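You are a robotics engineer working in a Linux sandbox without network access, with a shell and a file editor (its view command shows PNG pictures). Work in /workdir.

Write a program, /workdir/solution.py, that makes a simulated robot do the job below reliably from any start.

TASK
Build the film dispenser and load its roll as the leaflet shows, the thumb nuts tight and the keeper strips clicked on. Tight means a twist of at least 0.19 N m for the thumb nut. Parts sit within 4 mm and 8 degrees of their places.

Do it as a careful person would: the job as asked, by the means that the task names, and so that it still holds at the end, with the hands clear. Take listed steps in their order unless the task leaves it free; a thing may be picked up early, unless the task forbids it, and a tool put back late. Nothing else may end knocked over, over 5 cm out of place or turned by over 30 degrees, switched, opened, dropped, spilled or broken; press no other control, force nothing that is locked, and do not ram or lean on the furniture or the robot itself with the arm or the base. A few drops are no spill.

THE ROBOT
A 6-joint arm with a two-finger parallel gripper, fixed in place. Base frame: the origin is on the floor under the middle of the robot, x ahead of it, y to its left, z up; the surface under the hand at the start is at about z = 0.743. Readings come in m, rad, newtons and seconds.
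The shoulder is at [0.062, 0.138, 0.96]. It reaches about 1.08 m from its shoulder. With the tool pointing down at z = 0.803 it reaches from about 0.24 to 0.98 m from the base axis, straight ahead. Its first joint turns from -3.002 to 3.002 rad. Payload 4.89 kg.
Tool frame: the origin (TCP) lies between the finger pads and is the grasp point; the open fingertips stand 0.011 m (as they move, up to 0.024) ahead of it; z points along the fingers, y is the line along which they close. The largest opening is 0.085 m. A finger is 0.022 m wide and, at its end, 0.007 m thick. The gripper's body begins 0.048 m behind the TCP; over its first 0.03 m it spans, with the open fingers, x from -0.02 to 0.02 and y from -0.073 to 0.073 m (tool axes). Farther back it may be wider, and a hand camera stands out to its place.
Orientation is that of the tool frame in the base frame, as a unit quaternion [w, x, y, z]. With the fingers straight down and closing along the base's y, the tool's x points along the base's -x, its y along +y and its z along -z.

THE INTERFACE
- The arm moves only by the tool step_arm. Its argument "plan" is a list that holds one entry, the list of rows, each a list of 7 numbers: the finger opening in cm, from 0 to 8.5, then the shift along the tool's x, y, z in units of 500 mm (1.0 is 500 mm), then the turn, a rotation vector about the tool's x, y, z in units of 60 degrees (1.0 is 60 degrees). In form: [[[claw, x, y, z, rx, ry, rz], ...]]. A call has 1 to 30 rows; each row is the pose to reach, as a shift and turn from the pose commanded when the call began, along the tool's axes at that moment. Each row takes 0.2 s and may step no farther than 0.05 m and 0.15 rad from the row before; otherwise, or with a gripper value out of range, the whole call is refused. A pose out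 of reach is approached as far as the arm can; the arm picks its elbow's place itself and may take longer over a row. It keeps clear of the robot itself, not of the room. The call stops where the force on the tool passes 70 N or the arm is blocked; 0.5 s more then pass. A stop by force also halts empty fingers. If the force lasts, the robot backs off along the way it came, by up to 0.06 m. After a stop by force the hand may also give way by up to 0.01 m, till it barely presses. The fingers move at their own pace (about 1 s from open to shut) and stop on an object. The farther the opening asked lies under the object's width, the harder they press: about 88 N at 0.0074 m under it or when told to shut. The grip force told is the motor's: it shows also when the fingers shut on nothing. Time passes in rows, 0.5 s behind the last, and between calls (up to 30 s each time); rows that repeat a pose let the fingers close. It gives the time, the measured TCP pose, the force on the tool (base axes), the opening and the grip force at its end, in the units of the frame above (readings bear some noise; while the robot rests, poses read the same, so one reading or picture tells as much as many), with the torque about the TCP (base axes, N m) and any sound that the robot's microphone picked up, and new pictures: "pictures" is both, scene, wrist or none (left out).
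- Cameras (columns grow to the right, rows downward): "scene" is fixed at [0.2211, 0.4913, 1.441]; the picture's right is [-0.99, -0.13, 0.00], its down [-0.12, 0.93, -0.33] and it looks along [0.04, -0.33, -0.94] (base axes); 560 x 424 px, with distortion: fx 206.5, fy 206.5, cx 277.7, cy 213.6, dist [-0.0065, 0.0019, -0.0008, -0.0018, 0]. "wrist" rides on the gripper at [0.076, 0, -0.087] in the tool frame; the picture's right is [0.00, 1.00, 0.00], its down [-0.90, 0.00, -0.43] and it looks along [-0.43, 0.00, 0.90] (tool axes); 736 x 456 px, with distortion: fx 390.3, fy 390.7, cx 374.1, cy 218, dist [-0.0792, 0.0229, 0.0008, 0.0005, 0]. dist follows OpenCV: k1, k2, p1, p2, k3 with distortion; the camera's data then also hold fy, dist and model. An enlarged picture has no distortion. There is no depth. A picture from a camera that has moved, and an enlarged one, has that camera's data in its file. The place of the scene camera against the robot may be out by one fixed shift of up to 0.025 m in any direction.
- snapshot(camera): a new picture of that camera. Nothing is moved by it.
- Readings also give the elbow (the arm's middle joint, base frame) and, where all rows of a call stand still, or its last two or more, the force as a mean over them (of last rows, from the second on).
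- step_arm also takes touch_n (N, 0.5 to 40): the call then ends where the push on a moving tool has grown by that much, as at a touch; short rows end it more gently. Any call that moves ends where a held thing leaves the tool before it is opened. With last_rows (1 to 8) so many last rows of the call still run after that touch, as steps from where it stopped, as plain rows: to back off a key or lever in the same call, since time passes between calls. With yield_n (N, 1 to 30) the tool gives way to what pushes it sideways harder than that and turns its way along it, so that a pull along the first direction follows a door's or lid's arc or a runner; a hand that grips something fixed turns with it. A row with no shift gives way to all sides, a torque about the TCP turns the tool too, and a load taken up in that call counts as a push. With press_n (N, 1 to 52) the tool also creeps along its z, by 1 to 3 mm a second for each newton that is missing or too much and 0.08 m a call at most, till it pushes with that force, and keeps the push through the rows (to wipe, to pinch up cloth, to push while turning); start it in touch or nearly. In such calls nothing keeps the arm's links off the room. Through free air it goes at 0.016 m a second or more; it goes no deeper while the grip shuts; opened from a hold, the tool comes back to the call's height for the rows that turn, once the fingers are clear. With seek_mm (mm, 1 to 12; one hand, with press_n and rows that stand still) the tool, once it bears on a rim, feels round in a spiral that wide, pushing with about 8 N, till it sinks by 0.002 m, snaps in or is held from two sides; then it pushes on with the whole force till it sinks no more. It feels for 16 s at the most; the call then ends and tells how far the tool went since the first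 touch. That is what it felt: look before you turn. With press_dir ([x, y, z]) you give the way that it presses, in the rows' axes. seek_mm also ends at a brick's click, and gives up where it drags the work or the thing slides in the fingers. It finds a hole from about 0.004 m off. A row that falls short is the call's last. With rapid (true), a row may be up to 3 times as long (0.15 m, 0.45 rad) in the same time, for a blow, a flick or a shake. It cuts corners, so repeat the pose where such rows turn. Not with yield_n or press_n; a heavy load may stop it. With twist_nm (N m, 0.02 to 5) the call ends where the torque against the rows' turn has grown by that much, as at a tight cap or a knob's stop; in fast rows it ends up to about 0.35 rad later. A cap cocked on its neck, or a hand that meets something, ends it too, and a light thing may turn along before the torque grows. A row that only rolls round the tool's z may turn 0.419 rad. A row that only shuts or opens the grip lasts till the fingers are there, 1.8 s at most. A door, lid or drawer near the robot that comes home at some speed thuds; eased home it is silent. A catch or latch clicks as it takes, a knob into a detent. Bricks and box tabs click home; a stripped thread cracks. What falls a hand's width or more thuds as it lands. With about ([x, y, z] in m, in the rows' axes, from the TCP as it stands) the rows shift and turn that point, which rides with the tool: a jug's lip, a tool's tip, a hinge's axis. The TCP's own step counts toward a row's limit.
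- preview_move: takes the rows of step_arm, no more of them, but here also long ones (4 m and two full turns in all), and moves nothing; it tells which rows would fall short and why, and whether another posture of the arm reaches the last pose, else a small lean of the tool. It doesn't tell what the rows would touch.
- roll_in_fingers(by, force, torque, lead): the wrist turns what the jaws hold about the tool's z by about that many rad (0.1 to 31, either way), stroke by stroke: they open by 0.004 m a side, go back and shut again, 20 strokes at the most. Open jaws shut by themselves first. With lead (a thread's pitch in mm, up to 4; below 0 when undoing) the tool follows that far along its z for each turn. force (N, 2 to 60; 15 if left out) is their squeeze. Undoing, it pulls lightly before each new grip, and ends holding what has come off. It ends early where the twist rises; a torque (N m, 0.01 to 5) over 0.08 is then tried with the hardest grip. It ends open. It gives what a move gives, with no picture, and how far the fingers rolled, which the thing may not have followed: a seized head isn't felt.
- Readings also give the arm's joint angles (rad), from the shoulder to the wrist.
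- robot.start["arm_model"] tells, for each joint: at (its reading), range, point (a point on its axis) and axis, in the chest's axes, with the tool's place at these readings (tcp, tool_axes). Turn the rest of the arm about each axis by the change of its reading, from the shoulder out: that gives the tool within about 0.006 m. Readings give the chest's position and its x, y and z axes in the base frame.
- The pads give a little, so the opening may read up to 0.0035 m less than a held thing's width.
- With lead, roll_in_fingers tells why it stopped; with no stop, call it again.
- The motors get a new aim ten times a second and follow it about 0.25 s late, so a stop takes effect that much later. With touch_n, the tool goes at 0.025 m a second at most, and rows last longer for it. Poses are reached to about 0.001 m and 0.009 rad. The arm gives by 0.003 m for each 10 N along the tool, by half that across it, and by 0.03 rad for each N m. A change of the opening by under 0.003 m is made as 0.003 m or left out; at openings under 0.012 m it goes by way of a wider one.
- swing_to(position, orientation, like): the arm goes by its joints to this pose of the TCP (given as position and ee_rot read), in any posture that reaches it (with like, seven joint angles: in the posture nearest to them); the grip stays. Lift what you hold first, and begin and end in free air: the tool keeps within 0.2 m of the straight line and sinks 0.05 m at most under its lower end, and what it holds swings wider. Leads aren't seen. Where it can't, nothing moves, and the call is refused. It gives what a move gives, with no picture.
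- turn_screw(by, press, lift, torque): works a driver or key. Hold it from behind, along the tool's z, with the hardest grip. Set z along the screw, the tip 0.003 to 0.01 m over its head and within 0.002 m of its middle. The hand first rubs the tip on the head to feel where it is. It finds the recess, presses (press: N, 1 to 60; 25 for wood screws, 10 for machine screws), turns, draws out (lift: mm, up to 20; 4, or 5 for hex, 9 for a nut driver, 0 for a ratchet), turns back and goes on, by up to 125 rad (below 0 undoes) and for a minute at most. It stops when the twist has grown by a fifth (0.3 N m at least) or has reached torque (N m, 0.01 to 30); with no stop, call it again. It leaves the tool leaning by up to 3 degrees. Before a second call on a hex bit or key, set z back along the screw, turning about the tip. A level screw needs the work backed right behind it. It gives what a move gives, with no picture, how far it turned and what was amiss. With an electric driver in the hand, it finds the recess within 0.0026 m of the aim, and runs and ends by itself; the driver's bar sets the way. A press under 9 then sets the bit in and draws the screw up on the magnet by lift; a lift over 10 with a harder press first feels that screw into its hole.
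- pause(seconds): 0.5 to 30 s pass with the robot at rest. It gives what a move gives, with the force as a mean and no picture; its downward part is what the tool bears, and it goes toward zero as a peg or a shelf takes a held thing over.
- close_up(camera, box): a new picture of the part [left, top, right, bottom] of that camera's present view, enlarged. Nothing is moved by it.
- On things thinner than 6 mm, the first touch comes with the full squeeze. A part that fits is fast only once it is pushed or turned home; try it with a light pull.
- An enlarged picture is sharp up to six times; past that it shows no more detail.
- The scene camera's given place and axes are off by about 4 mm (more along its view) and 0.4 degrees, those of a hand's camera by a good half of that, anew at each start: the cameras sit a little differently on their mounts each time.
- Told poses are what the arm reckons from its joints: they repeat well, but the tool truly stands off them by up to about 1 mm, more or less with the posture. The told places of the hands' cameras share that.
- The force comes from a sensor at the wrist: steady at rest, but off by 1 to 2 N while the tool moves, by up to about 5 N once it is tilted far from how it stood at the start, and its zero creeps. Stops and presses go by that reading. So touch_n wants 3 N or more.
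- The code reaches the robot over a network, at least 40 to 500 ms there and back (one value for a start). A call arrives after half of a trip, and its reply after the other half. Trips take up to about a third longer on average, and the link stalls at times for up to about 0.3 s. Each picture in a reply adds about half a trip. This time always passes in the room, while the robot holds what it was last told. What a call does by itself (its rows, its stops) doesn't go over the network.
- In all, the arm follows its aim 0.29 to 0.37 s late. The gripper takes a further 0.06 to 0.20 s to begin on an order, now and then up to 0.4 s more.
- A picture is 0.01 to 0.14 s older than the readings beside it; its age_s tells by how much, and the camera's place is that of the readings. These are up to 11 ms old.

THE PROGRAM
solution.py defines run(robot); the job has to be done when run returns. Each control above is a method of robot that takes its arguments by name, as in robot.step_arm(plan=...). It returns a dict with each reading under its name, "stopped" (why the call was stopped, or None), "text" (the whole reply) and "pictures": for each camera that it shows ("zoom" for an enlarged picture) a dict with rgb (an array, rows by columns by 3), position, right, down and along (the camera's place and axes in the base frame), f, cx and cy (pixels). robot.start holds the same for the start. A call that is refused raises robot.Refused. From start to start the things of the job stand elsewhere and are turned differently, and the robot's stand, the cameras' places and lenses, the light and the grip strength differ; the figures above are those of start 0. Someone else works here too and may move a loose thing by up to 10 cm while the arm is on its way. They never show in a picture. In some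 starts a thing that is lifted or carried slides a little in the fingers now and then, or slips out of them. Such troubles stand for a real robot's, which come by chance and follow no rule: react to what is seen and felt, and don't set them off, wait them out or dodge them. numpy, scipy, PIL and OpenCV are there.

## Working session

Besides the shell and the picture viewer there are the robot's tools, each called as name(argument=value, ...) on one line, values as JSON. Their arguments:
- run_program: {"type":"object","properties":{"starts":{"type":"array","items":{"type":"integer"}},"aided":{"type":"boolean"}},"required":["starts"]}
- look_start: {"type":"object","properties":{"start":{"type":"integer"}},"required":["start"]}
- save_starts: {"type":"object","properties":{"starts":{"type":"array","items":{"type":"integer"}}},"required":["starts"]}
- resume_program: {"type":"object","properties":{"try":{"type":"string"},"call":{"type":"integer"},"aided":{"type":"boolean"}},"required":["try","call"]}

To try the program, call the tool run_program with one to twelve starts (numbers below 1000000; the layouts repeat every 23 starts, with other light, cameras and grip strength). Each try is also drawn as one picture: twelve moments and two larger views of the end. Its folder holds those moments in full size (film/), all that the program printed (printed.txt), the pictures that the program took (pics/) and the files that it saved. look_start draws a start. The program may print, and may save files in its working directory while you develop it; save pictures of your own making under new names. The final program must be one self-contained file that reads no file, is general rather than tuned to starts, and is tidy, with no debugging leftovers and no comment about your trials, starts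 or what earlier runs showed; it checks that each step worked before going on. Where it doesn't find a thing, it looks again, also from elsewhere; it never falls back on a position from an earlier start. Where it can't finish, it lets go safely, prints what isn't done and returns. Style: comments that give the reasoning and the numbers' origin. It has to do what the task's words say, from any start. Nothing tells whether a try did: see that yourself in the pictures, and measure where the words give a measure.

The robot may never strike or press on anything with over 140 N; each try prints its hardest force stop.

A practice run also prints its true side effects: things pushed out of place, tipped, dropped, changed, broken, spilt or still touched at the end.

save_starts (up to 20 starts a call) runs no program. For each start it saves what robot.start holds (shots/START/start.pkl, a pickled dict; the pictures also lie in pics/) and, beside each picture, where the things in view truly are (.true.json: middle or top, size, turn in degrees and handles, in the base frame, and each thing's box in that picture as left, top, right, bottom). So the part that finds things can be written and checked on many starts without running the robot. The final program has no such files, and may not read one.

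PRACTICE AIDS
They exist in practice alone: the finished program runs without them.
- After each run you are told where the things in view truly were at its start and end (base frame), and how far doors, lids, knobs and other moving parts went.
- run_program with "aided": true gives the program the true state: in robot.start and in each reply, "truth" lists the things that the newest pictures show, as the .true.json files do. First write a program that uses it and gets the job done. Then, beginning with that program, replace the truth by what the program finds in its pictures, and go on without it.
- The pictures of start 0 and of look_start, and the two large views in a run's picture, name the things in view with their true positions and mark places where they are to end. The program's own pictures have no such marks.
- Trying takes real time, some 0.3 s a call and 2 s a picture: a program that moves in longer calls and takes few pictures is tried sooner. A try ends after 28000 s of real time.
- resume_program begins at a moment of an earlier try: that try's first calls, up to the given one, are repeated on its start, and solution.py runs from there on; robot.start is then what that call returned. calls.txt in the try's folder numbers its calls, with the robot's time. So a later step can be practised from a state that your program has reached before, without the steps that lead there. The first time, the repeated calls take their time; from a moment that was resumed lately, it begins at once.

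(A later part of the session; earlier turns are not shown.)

run_program(starts=[459,460,461,462,463,464,465,466,467,468])

```text
start 459: the program ran to its end; ended at 1583 s after 681 calls; force stops 0; side effects: none; picture: runs/071_start459/film.png
truly, at the start (base frame, m): dispenser base middle [0.62, 0.316, 0.753], turned -55.0 degrees; side cheek middle [0.434, 0.494, 0.76], turned 134.0 degrees; side cheek middle [0.453, 0.684, 0.76], turned -26.0 degrees; cradle roller middle [0.657, 0.017, 0.749], turned -39.0 degrees; guide bar middle [0.748, 0.024, 0.755], turned -43.0 degrees; cradle roller middle [0.864, 0.149, 0.76], turned -43.0 degrees; guide bar middle [0.783, 0.061, 0.755], turned -43.0 degrees; narrow film roll middle [0.964, 0.231, 0.764], turned -119.0 degrees; dish post middle [0.353, 0.385, 0.756], turned 161.0 degrees; cup dish middle [0.198, 0.534, 0.75], turned -119.0 degrees; thumb nut middle [0.248, 0.448, 0.747], turned -113.0 degrees; thumb nut middle [0.314, 0.438, 0.747], turned -170.0 degrees; thumb nut middle [0.281, 0.728, 0.747], turned -122.0 degrees; thumb nut middle [0.364, 0.598, 0.747], turned -167.0 degrees; keeper strip middle [0.396, 0.268, 0.744], turned 46.0 degrees; keeper strip middle [0.584, 0.119, 0.744], turned 44.0 degrees
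truly, at the end (base frame, m): dispenser base middle [0.626, 0.319, 0.753], turned -57.0 degrees; side cheek middle [0.594, 0.439, 0.771], turned 123.0 degrees; side cheek middle [0.723, 0.242, 0.771], turned -57.0 degrees; guide bar middle [0.615, 0.312, 0.78], turned -57.0 degrees; cradle roller middle [0.641, 0.329, 0.774], turned -57.0 degrees; guide bar middle [0.702, 0.369, 0.78], turned -57.0 degrees; narrow film roll middle [0.659, 0.34, 0.8], turned 123.0 degrees; dish post middle [0.567, 0.281, 0.767], turned 148.0 degrees; cup dish middle [0.567, 0.281, 0.792], turned -161.0 degrees; thumb nut middle [0.759, 0.248, 0.762], turned 20.0 degrees; thumb nut middle [0.614, 0.469, 0.762], turned 12.0 degrees; thumb nut middle [0.558, 0.433, 0.762], turned 31.0 degrees; thumb nut middle [0.703, 0.211, 0.762], turned -28.0 degrees; keeper strip middle [0.708, 0.265, 0.795], turned 123.0 degrees; keeper strip middle [0.609, 0.416, 0.795], turned 123.0 degrees; leaflet middle [0.786, 0.582, 0.878], turned -45.0 degrees
rear left nut: tightened to 0.43 N m
front left nut: tightened to 0.51 N m
rear right nut: tightened to 0.49 N m
front right nut: tightened to 0.45 N m
The dispenser is built and loaded.

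start 460: the program ran to its end; ended at 1686 s after 918 calls; force stops 0; side effects: none; picture: runs/071_start460/film.png
truly, at the start (base frame, m): dispenser base middle [0.573, 0.339, 0.758], turned -47.0 degrees; side cheek middle [0.459, 0.551, 0.764], turned -130.0 degrees; side cheek middle [0.445, 0.708, 0.764], turned -57.0 degrees; cradle roller middle [0.792, 0.083, 0.764], turned -45.0 degrees; guide bar middle [0.717, 0.007, 0.759], turned -45.0 degrees; cradle roller middle [0.835, 0.127, 0.764], turned -45.0 degrees; guide bar middle [0.752, 0.043, 0.759], turned -45.0 degrees; narrow film roll middle [0.793, 0.375, 0.764], turned -48.0 degrees; dish post middle [0.388, 0.749, 0.761], turned 160.0 degrees; cup dish middle [0.319, 0.371, 0.754], turned -36.0 degrees; thumb nut middle [0.28, 0.695, 0.751], turned -57.0 degrees; thumb nut middle [0.284, 0.456, 0.751], turned 172.0 degrees; thumb nut middle [0.573, 0.597, 0.751], turned 11.0 degrees; thumb nut middle [0.217, 0.521, 0.751], turned 29.0 degrees; keeper strip middle [0.314, 0.571, 0.749], turned 132.0 degrees; keeper strip middle [0.538, 0.147, 0.749], turned 35.0 degrees
truly, at the end (base frame, m): dispenser base middle [0.573, 0.341, 0.758], turned -47.0 degrees; side cheek middle [0.524, 0.449, 0.775], turned 132.0 degrees; side cheek middle [0.675, 0.283, 0.775], turned -48.0 degrees; cradle roller middle [0.615, 0.379, 0.777], turned -48.0 degrees; guide bar middle [0.564, 0.332, 0.783], turned -48.0 degrees; cradle roller middle [0.585, 0.352, 0.777], turned -48.0 degrees; guide bar middle [0.636, 0.399, 0.783], turned -48.0 degrees; narrow film roll middle [0.6, 0.366, 0.802], turned -48.0 degrees; dish post middle [0.523, 0.295, 0.771], turned 112.0 degrees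; cup dish middle [0.523, 0.295, 0.794], turned -69.0 degrees; thumb nut middle [0.491, 0.437, 0.766], turned 147.0 degrees; thumb nut middle [0.708, 0.294, 0.766], turned -9.0 degrees; thumb nut middle [0.662, 0.251, 0.766], turned -146.0 degrees; thumb nut middle [0.538, 0.48, 0.766], turned -127.0 degrees; keeper strip middle [0.542, 0.429, 0.798], turned 132.0 degrees; keeper strip middle [0.657, 0.302, 0.798], turned 132.0 degrees
rear left nut: tightened to 0.34 N m
front left nut: tightened to 0.33 N m
rear right nut: tightened to 0.35 N m
front right nut: tightened to 0.34 N m
The dispenser is built and loaded.

start 461: the program ran to its end; ended at 1524 s after 717 calls; force stops 0; side effects: none; picture: runs/071_start461/film.png
truly, at the start (base frame, m): dispenser base middle [0.599, 0.331, 0.748], turned -48.0 degrees; side cheek middle [0.472, 0.55, 0.755], turned 124.0 degrees; side cheek middle [0.429, 0.728, 0.755], turned -137.0 degrees; cradle roller middle [0.795, 0.115, 0.754], turned -45.0 degrees; guide bar middle [0.646, 0.031, 0.739], turned 126.0 degrees; cradle roller middle [0.884, 0.105, 0.753], turned -43.0 degrees; guide bar middle [0.776, 0.043, 0.749], turned -63.0 degrees; narrow film roll middle [0.935, 0.27, 0.758], turned 27.0 degrees; dish post middle [0.169, 0.606, 0.751], turned 145.0 degrees; cup dish middle [0.294, 0.535, 0.744], turned 40.0 degrees; thumb nut middle [0.304, 0.423, 0.741], turned 65.0 degrees; thumb nut middle [0.385, 0.595, 0.741], turned 141.0 degrees; thumb nut middle [0.36, 0.65, 0.741], turned -81.0 degrees; thumb nut middle [0.424, 0.438, 0.741], turned 121.0 degrees; keeper strip middle [0.367, 0.292, 0.739], turned 43.0 degrees; keeper strip middle [0.511, 0.169, 0.739], turned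 -130.0 degrees
truly, at the end (base frame, m): dispenser base middle [0.598, 0.331, 0.748], turned -47.0 degrees; side cheek middle [0.546, 0.447, 0.766], turned 132.0 degrees; side cheek middle [0.709, 0.269, 0.766], turned -48.0 degrees; cradle roller middle [0.611, 0.343, 0.769], turned 133.0 degrees; guide bar middle [0.588, 0.322, 0.775], turned 133.0 degrees; guide bar middle [0.667, 0.394, 0.775], turned -48.0 degrees; narrow film roll middle [0.628, 0.358, 0.796], turned -47.0 degrees; dish post middle [0.544, 0.282, 0.762], turned 96.0 degrees; cup dish middle [0.543, 0.282, 0.787], turned -8.0 degrees; thumb nut middle [0.56, 0.481, 0.757], turned -45.0 degrees; thumb nut middle [0.51, 0.435, 0.757], turned 29.0 degrees; thumb nut middle [0.744, 0.281, 0.757], turned 127.0 degrees; thumb nut middle [0.694, 0.235, 0.757], turned 21.0 degrees; keeper strip middle [0.69, 0.29, 0.791], turned 132.0 degrees; keeper strip middle [0.565, 0.426, 0.791], turned -48.0 degrees; leaflet middle [0.75, 0.552, 0.867], turned -43.0 degrees
rear left nut: tightened to 0.44 N m
front left nut: tightened to 0.48 N m
rear right nut: tightened to 0.43 N m
front right nut: tightened to 0.46 N m
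rear bar: the bar slipped out of the fingers
The dispenser is built and loaded.

start 462: the program ran to its end; ended at 1667 s after 674 calls; force stops 0; side effects: none; picture: runs/071_start462/film.png
truly, at the start (base frame, m): dispenser base middle [0.635, 0.282, 0.758], turned -51.0 degrees; side cheek middle [0.446, 0.495, 0.765], turned -167.0 degrees; side cheek middle [0.498, 0.63, 0.765], turned 48.0 degrees; cradle roller middle [0.854, 0.076, 0.764], turned -36.0 degrees; guide bar middle [0.665, 0.001, 0.749], turned -33.0 degrees; cradle roller middle [0.888, 0.124, 0.764], turned -36.0 degrees; guide bar middle [0.823, 0.032, 0.759], turned -36.0 degrees; narrow film roll middle [0.987, 0.242, 0.767], turned 22.0 degrees; dish post middle [0.29, 0.587, 0.761], turned -89.0 degrees; cup dish middle [0.341, 0.434, 0.754], turned -117.0 degrees; thumb nut middle [0.255, 0.512, 0.752], turned -155.0 degrees; thumb nut middle [0.357, 0.57, 0.752], turned 123.0 degrees; thumb nut middle [0.336, 0.612, 0.752], turned 145.0 degrees; thumb nut middle [0.41, 0.604, 0.752], turned 75.0 degrees; keeper strip middle [0.439, 0.242, 0.749], turned 15.0 degrees; keeper strip middle [0.57, 0.107, 0.749], turned 43.0 degrees
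truly, at the end (base frame, m): dispenser base middle [0.637, 0.283, 0.758], turned -51.0 degrees; side cheek middle [0.595, 0.394, 0.775], turned 129.0 degrees; side cheek middle [0.737, 0.217, 0.775], turned -51.0 degrees; guide bar middle [0.705, 0.337, 0.784], turned -52.0 degrees; cradle roller middle [0.65, 0.292, 0.778], turned -51.0 degrees; guide bar middle [0.627, 0.274, 0.784], turned -51.0 degrees; narrow film roll middle [0.666, 0.306, 0.803], turned -51.0 degrees; dish post middle [0.583, 0.24, 0.771], turned -141.0 degrees; cup dish middle [0.583, 0.239, 0.795], turned -154.0 degrees; thumb nut middle [0.561, 0.385, 0.767], turned 42.0 degrees; thumb nut middle [0.72, 0.186, 0.767], turned -43.0 degrees; thumb nut middle [0.77, 0.226, 0.767], turned -38.0 degrees; thumb nut middle [0.611, 0.425, 0.767], turned -74.0 degrees; keeper strip middle [0.72, 0.238, 0.798], turned -51.0 degrees; keeper strip middle [0.612, 0.374, 0.798], turned 129.0 degrees; leaflet middle [0.821, 0.53, 0.867], turned -36.0 degrees
rear left nut: tightened to 0.45 N m
front left nut: tightened to 0.44 N m
rear right nut: tightened to 0.44 N m
front right nut: tightened to 0.43 N m
The dispenser is built and loaded.

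start 463: the program ran to its end; ended at 1449 s after 743 calls; force stops 0; side effects: none; picture: runs/071_start463/film.png
truly, at the start (base frame, m): dispenser base middle [0.606, 0.461, 0.759], turned -36.0 degrees; side cheek middle [0.419, 0.787, 0.766], turned 20.0 degrees; side cheek middle [0.203, 0.797, 0.766], turned 75.0 degrees; cradle roller middle [0.734, 0.15, 0.754], turned -43.0 degrees; guide bar middle [0.801, 0.188, 0.758], turned -36.0 degrees; cradle roller middle [0.91, 0.251, 0.764], turned -36.0 degrees; guide bar middle [0.827, 0.223, 0.758], turned -36.0 degrees; narrow film roll middle [0.925, 0.359, 0.774], turned -36.0 degrees; dish post middle [0.342, 0.583, 0.762], turned 131.0 degrees; cup dish middle [0.276, 0.502, 0.755], turned 92.0 degrees; thumb nut middle [0.354, 0.413, 0.752], turned -34.0 degrees; thumb nut middle [0.514, 0.72, 0.752], turned -31.0 degrees; thumb nut middle [0.399, 0.602, 0.752], turned -138.0 degrees; thumb nut middle [0.297, 0.697, 0.752], turned 88.0 degrees; keeper strip middle [0.421, 0.408, 0.749], turned 50.0 degrees; keeper strip middle [0.529, 0.296, 0.749], turned 51.0 degrees
truly, at the end (base frame, m): dispenser base middle [0.605, 0.461, 0.759], turned -36.0 degrees; side cheek middle [0.726, 0.422, 0.777], turned -36.0 degrees; side cheek middle [0.531, 0.564, 0.777], turned 144.0 degrees; cradle roller middle [0.616, 0.475, 0.78], turned 144.0 degrees; guide bar middle [0.599, 0.45, 0.786], turned -36.0 degrees; guide bar middle [0.661, 0.535, 0.786], turned -36.0 degrees; narrow film roll middle [0.629, 0.492, 0.806], turned -36.0 degrees; dish post middle [0.562, 0.402, 0.773], turned 110.0 degrees; cup dish middle [0.562, 0.401, 0.798], turned 56.0 degrees; thumb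 nut middle [0.718, 0.385, 0.768], turned 147.0 degrees; thumb nut middle [0.499, 0.545, 0.768], turned -164.0 degrees; thumb nut middle [0.758, 0.44, 0.768], turned 41.0 degrees; thumb nut middle [0.539, 0.6, 0.768], turned -58.0 degrees; keeper strip middle [0.704, 0.438, 0.801], turned 144.0 degrees; keeper strip middle [0.554, 0.547, 0.801], turned 144.0 degrees; leaflet middle [0.806, 0.691, 0.877], turned -31.0 degrees
rear left nut: tightened to 0.45 N m
front left nut: tightened to 0.46 N m
rear right nut: tightened to 0.51 N m
front right nut: tightened to 0.45 N m
front roller: the roller has been moved
The dispenser is built and loaded.

start 464: the program ran to its end; ended at 1551 s after 710 calls; force stops 0; side effects: none; picture: runs/071_start464/film.png
truly, at the start (base frame, m): dispenser base middle [0.633, 0.393, 0.759], turned -49.0 degrees; side cheek middle [0.57, 0.633, 0.766], turned -73.0 degrees; side cheek middle [0.536, 0.813, 0.766], turned 116.0 degrees; cradle roller middle [0.846, 0.149, 0.766], turned -38.0 degrees; guide bar middle [0.783, 0.068, 0.76], turned -38.0 degrees; cradle roller middle [0.882, 0.195, 0.766], turned -38.0 degrees; guide bar middle [0.812, 0.106, 0.76], turned -38.0 degrees; narrow film roll middle [0.99, 0.284, 0.769], turned 24.0 degrees; dish post middle [0.358, 0.587, 0.762], turned 147.0 degrees; cup dish middle [0.411, 0.67, 0.755], turned -70.0 degrees; thumb nut middle [0.279, 0.73, 0.752], turned -103.0 degrees; thumb nut middle [0.779, 0.484, 0.752], turned -16.0 degrees; thumb nut middle [0.283, 0.614, 0.752], turned 122.0 degrees; thumb nut middle [0.455, 0.862, 0.752], turned 144.0 degrees; keeper strip middle [0.367, 0.462, 0.749], turned -136.0 degrees; keeper strip middle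 [0.602, 0.169, 0.749], turned -143.0 degrees
truly, at the end (base frame, m): dispenser base middle [0.632, 0.393, 0.759], turned -49.0 degrees; side cheek middle [0.582, 0.511, 0.777], turned 131.0 degrees; side cheek middle [0.743, 0.327, 0.777], turned -49.0 degrees; guide bar middle [0.622, 0.384, 0.786], turned -49.0 degrees; cradle roller middle [0.646, 0.405, 0.78], turned -49.0 degrees; guide bar middle [0.702, 0.454, 0.786], turned -49.0 degrees; narrow film roll middle [0.662, 0.419, 0.807], turned -49.0 degrees; dish post middle [0.577, 0.344, 0.773], turned 128.0 degrees; cup dish middle [0.578, 0.344, 0.799], turned -89.0 degrees; thumb nut middle [0.546, 0.499, 0.768], turned 165.0 degrees; thumb nut middle [0.778, 0.338, 0.768], turned -105.0 degrees; thumb nut middle [0.598, 0.544, 0.768], turned 45.0 degrees; thumb nut middle [0.726, 0.293, 0.768], turned 6.0 degrees; keeper strip middle [0.724, 0.349, 0.802], turned -48.0 degrees; keeper strip middle [0.6, 0.489, 0.802], turned -49.0 degrees; leaflet middle [0.885, 0.59, 0.87], turned -53.0 degrees
rear left nut: tightened to 0.45 N m
front left nut: the nut has shifted in the fingers
front left nut: tightened to 0.43 N m
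rear right nut: tightened to 0.44 N m
front right nut: tightened to 0.46 N m
The dispenser is built and loaded.

start 465: the program ran to its end; ended at 1409 s after 669 calls; force stops 0; side effects: none; picture: runs/071_start465/film.png
truly, at the start (base frame, m): dispenser base middle [0.704, 0.384, 0.748], turned -35.0 degrees; side cheek middle [0.519, 0.621, 0.755], turned 133.0 degrees; side cheek middle [0.655, 0.78, 0.755], turned 104.0 degrees; cradle roller middle [0.964, 0.192, 0.753], turned -37.0 degrees; guide bar middle [0.891, 0.024, 0.738], turned 124.0 degrees; cradle roller middle [0.996, 0.235, 0.753], turned -37.0 degrees; guide bar middle [0.935, 0.153, 0.747], turned -37.0 degrees; narrow film roll middle [1.048, 0.36, 0.758], turned -119.0 degrees; dish post middle [0.345, 0.533, 0.751], turned -139.0 degrees; cup dish middle [0.391, 0.467, 0.743], turned 46.0 degrees; thumb nut middle [0.309, 0.707, 0.74], turned -73.0 degrees; thumb nut middle [0.313, 0.613, 0.74], turned -116.0 degrees; thumb nut middle [0.43, 0.386, 0.74], turned 175.0 degrees; thumb nut middle [0.39, 0.568, 0.74], turned 45.0 degrees; keeper strip middle [0.575, 0.561, 0.738], turned 147.0 degrees; keeper strip middle [0.622, 0.249, 0.738], turned 53.0 degrees
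truly, at the end (base frame, m): dispenser base middle [0.703, 0.384, 0.748], turned -35.0 degrees; side cheek middle [0.624, 0.488, 0.766], turned 145.0 degrees; side cheek middle [0.829, 0.346, 0.766], turned -35.0 degrees; cradle roller middle [0.74, 0.435, 0.769], turned -35.0 degrees; guide bar middle [0.694, 0.372, 0.776], turned 145.0 degrees; cradle roller middle [0.714, 0.398, 0.769], turned -35.0 degrees; guide bar middle [0.759, 0.462, 0.776], turned -35.0 degrees; narrow film roll middle [0.726, 0.418, 0.797], turned 145.0 degrees; dish post middle [0.659, 0.321, 0.762], turned -174.0 degrees; cup dish middle [0.66, 0.321, 0.788], turned 11.0 degrees; thumb nut middle [0.631, 0.527, 0.757], turned -160.0 degrees; thumb nut middle [0.822, 0.307, 0.757], turned 127.0 degrees; thumb nut middle [0.59, 0.469, 0.757], turned 98.0 degrees; thumb nut middle [0.862, 0.365, 0.757], turned -53.0 degrees; keeper strip middle [0.648, 0.472, 0.792], turned 145.0 degrees; keeper strip middle [0.805, 0.363, 0.792], turned 145.0 degrees
rear left nut: tightened to 0.45 N m
front left nut: tightened to 0.59 N m
rear right nut: tightened to 0.42 N m
front right nut: tightened to 0.46 N m
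The dispenser is built and loaded.

start 466: the program ran to its end; ended at 1451 s after 681 calls; force stops 0; side effects: none; picture: runs/071_start466/film.png
truly, at the start (base frame, m): dispenser base middle [0.585, 0.418, 0.75], turned -45.0 degrees; side cheek middle [0.285, 0.558, 0.757], turned 127.0 degrees; side cheek middle [0.514, 0.757, 0.757], turned -65.0 degrees; cradle roller middle [0.817, 0.169, 0.755], turned -27.0 degrees; guide bar middle [0.764, 0.048, 0.74], turned 158.0 degrees; cradle roller middle [0.843, 0.22, 0.755], turned -27.0 degrees; guide bar middle [0.793, 0.122, 0.749], turned -27.0 degrees; narrow film roll middle [1.009, 0.361, 0.757], turned -8.0 degrees; dish post middle [0.447, 0.58, 0.753], turned -170.0 degrees; cup dish middle [0.292, 0.75, 0.746], turned 74.0 degrees; thumb nut middle [0.574, 0.656, 0.742], turned -105.0 degrees; thumb nut middle [0.236, 0.633, 0.742], turned 176.0 degrees; thumb nut middle [0.621, 0.608, 0.742], turned -171.0 degrees; thumb nut middle [0.136, 0.672, 0.742], turned -152.0 degrees; keeper strip middle [0.358, 0.39, 0.74], turned 53.0 degrees; keeper strip middle [0.486, 0.276, 0.74], turned -117.0 degrees
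truly, at the end (base frame, m): dispenser base middle [0.584, 0.417, 0.75], turned -45.0 degrees; side cheek middle [0.522, 0.536, 0.769], turned 135.0 degrees; side cheek middle [0.705, 0.358, 0.769], turned -44.0 degrees; guide bar middle [0.574, 0.406, 0.778], turned 136.0 degrees; cradle roller middle [0.598, 0.43, 0.772], turned -44.0 degrees; guide bar middle [0.653, 0.486, 0.778], turned -44.0 degrees; narrow film roll middle [0.614, 0.446, 0.801], turned -44.0 degrees; dish post middle [0.53, 0.362, 0.765], turned 175.0 degrees; cup dish middle [0.53, 0.362, 0.791], turned 43.0 degrees; thumb nut middle [0.536, 0.573, 0.759], turned 53.0 degrees; thumb nut middle [0.486, 0.522, 0.759], turned -45.0 degrees; thumb nut middle [0.69, 0.32, 0.759], turned -47.0 degrees; thumb nut middle [0.741, 0.372, 0.759], turned -51.0 degrees; keeper strip middle [0.683, 0.378, 0.795], turned 136.0 degrees; keeper strip middle [0.543, 0.515, 0.795], turned -45.0 degrees; leaflet middle [0.829, 0.656, 0.872], turned -43.0 degrees
rear left nut: tightened to 0.44 N m
front left nut: tightened to 0.46 N m
rear right nut: tightened to 0.44 N m
front right nut: tightened to 0.47 N m
The dispenser is built and loaded.

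start 467: the program ran to its end; ended at 1369 s after 685 calls; force stops 0; side effects: none; picture: runs/071_start467/film.png
truly, at the start (base frame, m): dispenser base middle [0.72, 0.344, 0.758], turned -51.0 degrees; side cheek middle [0.563, 0.563, 0.765], turned -171.0 degrees; side cheek middle [0.461, 0.658, 0.765], turned -63.0 degrees; cradle roller middle [0.938, 0.067, 0.764], turned -34.0 degrees; guide bar middle [0.796, -0.037, 0.749], turned 120.0 degrees; cradle roller middle [0.968, 0.113, 0.764], turned -34.0 degrees; guide bar middle [0.909, 0.024, 0.759], turned -34.0 degrees; narrow film roll middle [1.062, 0.234, 0.767], turned 41.0 degrees; dish post middle [0.631, 0.678, 0.761], turned 146.0 degrees; cup dish middle [0.443, 0.41, 0.755], turned -103.0 degrees; thumb nut middle [0.516, 0.364, 0.752], turned 99.0 degrees; thumb nut middle [0.331, 0.514, 0.752], turned 172.0 degrees; thumb nut middle [0.542, 0.443, 0.752], turned -163.0 degrees; thumb nut middle [0.393, 0.569, 0.752], turned 129.0 degrees; keeper strip middle [0.565, 0.26, 0.749], turned 13.0 degrees; keeper strip middle [0.685, 0.118, 0.749], turned 19.0 degrees
truly, at the end (base frame, m): dispenser base middle [0.72, 0.343, 0.758], turned -52.0 degrees; side cheek middle [0.679, 0.455, 0.775], turned 128.0 degrees; side cheek middle [0.819, 0.278, 0.775], turned -52.0 degrees; guide bar middle [0.71, 0.335, 0.784], turned 128.0 degrees; cradle roller middle [0.733, 0.354, 0.778], turned -52.0 degrees; guide bar middle [0.788, 0.397, 0.784], turned -52.0 degrees; narrow film roll middle [0.749, 0.366, 0.803], turned -52.0 degrees; dish post middle [0.666, 0.301, 0.772], turned 108.0 degrees; cup dish middle [0.666, 0.3, 0.795], turned -125.0 degrees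; thumb nut middle [0.802, 0.246, 0.767], turned -167.0 degrees; thumb nut middle [0.852, 0.286, 0.767], turned -104.0 degrees; thumb nut middle [0.695, 0.486, 0.767], turned -56.0 degrees; thumb nut middle [0.645, 0.446, 0.767], turned -137.0 degrees; keeper strip middle [0.803, 0.299, 0.798], turned -52.0 degrees; keeper strip middle [0.695, 0.434, 0.798], turned 128.0 degrees; leaflet middle [0.942, 0.54, 0.879], turned -54.0 degrees
rear left nut: tightened to 0.45 N m
front left nut: tightened to 0.44 N m
rear right nut: tightened to 0.44 N m
front right nut: tightened to 0.45 N m
The dispenser is built and loaded.

start 468: the program ran to its end; ended at 1403 s after 718 calls; force stops 0; side effects: none; picture: runs/071_start468/film.png
truly, at the start (base frame, m): dispenser base middle [0.634, 0.362, 0.759], turned -47.0 degrees; side cheek middle [0.414, 0.622, 0.766], turned 40.0 degrees; side cheek middle [0.424, 0.751, 0.766], turned 41.0 degrees; cradle roller middle [0.86, 0.13, 0.764], turned -41.0 degrees; guide bar middle [0.802, -0.005, 0.749], turned -17.0 degrees; cradle roller middle [0.896, 0.171, 0.764], turned -41.0 degrees; guide bar middle [0.827, 0.091, 0.759], turned -41.0 degrees; narrow film roll middle [1.016, 0.316, 0.765], turned 116.0 degrees; dish post middle [0.317, 0.573, 0.762], turned 93.0 degrees; cup dish middle [0.313, 0.416, 0.755], turned 161.0 degrees; thumb nut middle [0.543, 0.693, 0.752], turned 32.0 degrees; thumb nut middle [0.209, 0.601, 0.752], turned 54.0 degrees; thumb nut middle [0.231, 0.642, 0.752], turned -37.0 degrees; thumb nut middle [0.483, 0.526, 0.752], turned -139.0 degrees; keeper strip middle [0.436, 0.32, 0.749], turned 32.0 degrees; keeper strip middle [0.562, 0.2, 0.749], turned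 30.0 degrees
truly, at the end (base frame, m): dispenser base middle [0.633, 0.362, 0.759], turned -47.0 degrees; side cheek middle [0.746, 0.3, 0.777], turned -47.0 degrees; side cheek middle [0.579, 0.477, 0.777], turned 133.0 degrees; cradle roller middle [0.679, 0.403, 0.78], turned -47.0 degrees; guide bar middle [0.702, 0.425, 0.786], turned -47.0 degrees; cradle roller middle [0.647, 0.374, 0.78], turned -47.0 degrees; guide bar middle [0.624, 0.352, 0.786], turned -47.0 degrees; narrow film roll middle [0.663, 0.388, 0.807], turned -47.0 degrees; dish post middle [0.58, 0.311, 0.773], turned 46.0 degrees; cup dish middle [0.58, 0.311, 0.798], turned 129.0 degrees; thumb nut middle [0.593, 0.512, 0.768], turned -27.0 degrees; thumb nut middle [0.781, 0.313, 0.768], turned -48.0 degrees; thumb nut middle [0.543, 0.464, 0.768], turned -111.0 degrees; thumb nut middle [0.731, 0.266, 0.768], turned 130.0 degrees; keeper strip middle [0.726, 0.321, 0.802], turned 133.0 degrees; keeper strip middle [0.599, 0.456, 0.802], turned 133.0 degrees
left cheek: the cheek has been moved
rear left nut: tightened to 0.48 N m
front left nut: tightened to 0.44 N m
rear right nut: tightened to 0.42 N m
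front right nut: tightened to 0.42 N m
The dispenser is built and loaded.
```

View /workdir/runs/071_start461/film.png

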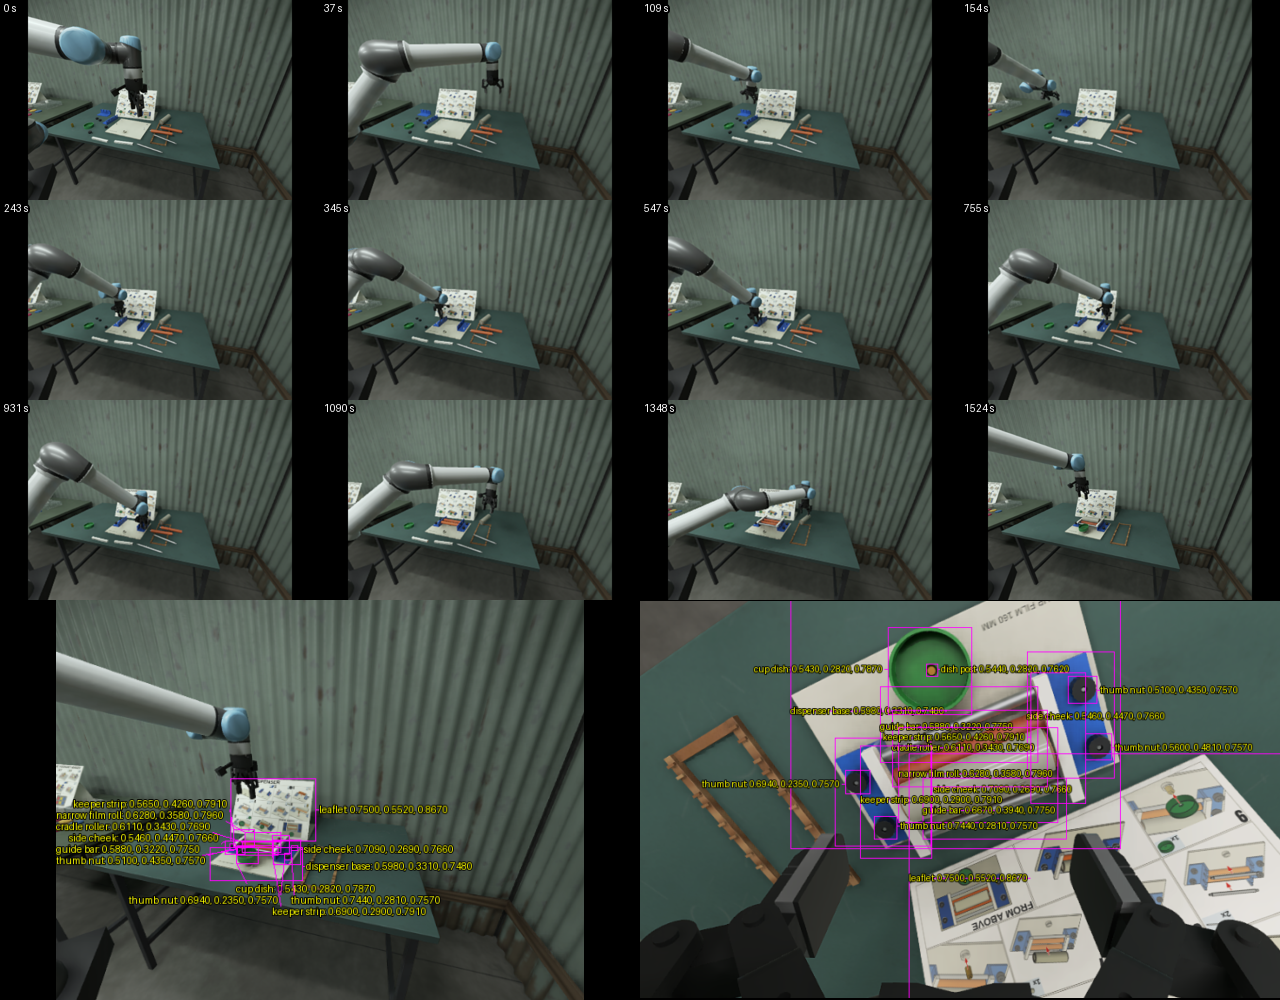

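```bash
cd /workdir && ls runs/071_start461 runs/071_start461/film && ls runs/071_start461/pics | tail -12 && cat dev/mont.py && tail -25 runs/071_start461/calls.txt
```

```text
runs/071_start461:
calls.txt
film
film.png
pics
printed.txt
solution.py

runs/071_start461/film:
00_0s.png
01_37s.png
02_109s.png
03_154s.png
04_243s.png
05_345s.png
06_547s.png
07_755s.png
08_931s.png
09_1090s.png
10_1348s.png
11_1524s.png
745_wrist.json
745_wrist.png
757_wrist.json
757_wrist.png
769_wrist.json
769_wrist.png
772_wrist.json
772_wrist.png
775_wrist.json
775_wrist.png
777_wrist.json
777_wrist.png
import sys,cv2,numpy as np
def mont(files,out,cols=3,scale=1.0,flip=False,label=True):
    ims=[cv2.imread(f) if isinstance(f,str) else f for f in files]
    if flip: ims=[i[::-1,::-1].copy() for i in ims]
    ims=[cv2.resize(i,None,fx=scale,fy=scale,interpolation=cv2.INTER_AREA if scale<1 else cv2.INTER_CUBIC) for i in ims]
    h=max(i.shape[0] for i in ims); w=max(i.shape[1] for i in ims)
    rows=(len(ims)+cols-1)//cols
    W=np.zeros((rows*h,cols*w,3),np.uint8)
    for k,i in enumerate(ims):
        if label and isinstance(files[k],str): cv2.putText(i,'/'.join(files[k].split('/')[-3:])[-34:],(3,12),0,0.4,(0,255,255),1)
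        W[k//cols*h:k//cols*h+i.shape[0],k%cols*w:k%cols*w+i.shape[1]]=i
    cv2.imwrite(out,W)
if __name__=='__main__':
    a=sys.argv[1:]
    mont(a[3:],'/workdir/pics/m.png',int(a[0]),float(a[1]),a[2]=='f')
693 1480.2 s step_arm
694 1481.4 s step_arm
695 1483.1 s step_arm
696 1487.5 s step_arm
697 1487.7 s snapshot
698 1489.5 s step_arm
699 1490.7 s step_arm
700 1492.0 s step_arm
701 1493.2 s step_arm
702 1495.7 s step_arm
703 1497.3 s step_arm
704 1499.2 s step_arm
705 1500.8 s step_arm
706 1501.8 s step_arm
707 1504.7 s step_arm
708 1504.9 s snapshot
709 1506.4 s step_arm
710 1508.2 s step_arm
711 1508.4 s snapshot
712 1513.2 s step_arm
713 1515.4 s step_arm
714 1515.6 s snapshot
715 1520.1 s step_arm
716 1520.3 s snapshot
717 1524.0 s step_arm
```

```bash
cd /workdir && files=""; for s in 459 460 461 462 463 464 465 466 467 468; do f=$(ls runs/071_start$s/pics/*_wrist.png | sort -V | tail -1); files="$files $f"; done; python3 dev/mont.py 3 0.72 n $files && cp pics/m.png pics/end071.png; files=""; for s in 459 460 461 462 463 464 465 466 467 468; do f=$(ls runs/071_start$s/pics/*_wrist.png | sort -V | tail -2 | head -1); files="$files $f"; done; python3 dev/mont.py 3 0.72 n $files && cp pics/m.png pics/end071b.png; cmp solution.py runs/071_start461/solution.py && echo same
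```

```text
same
```

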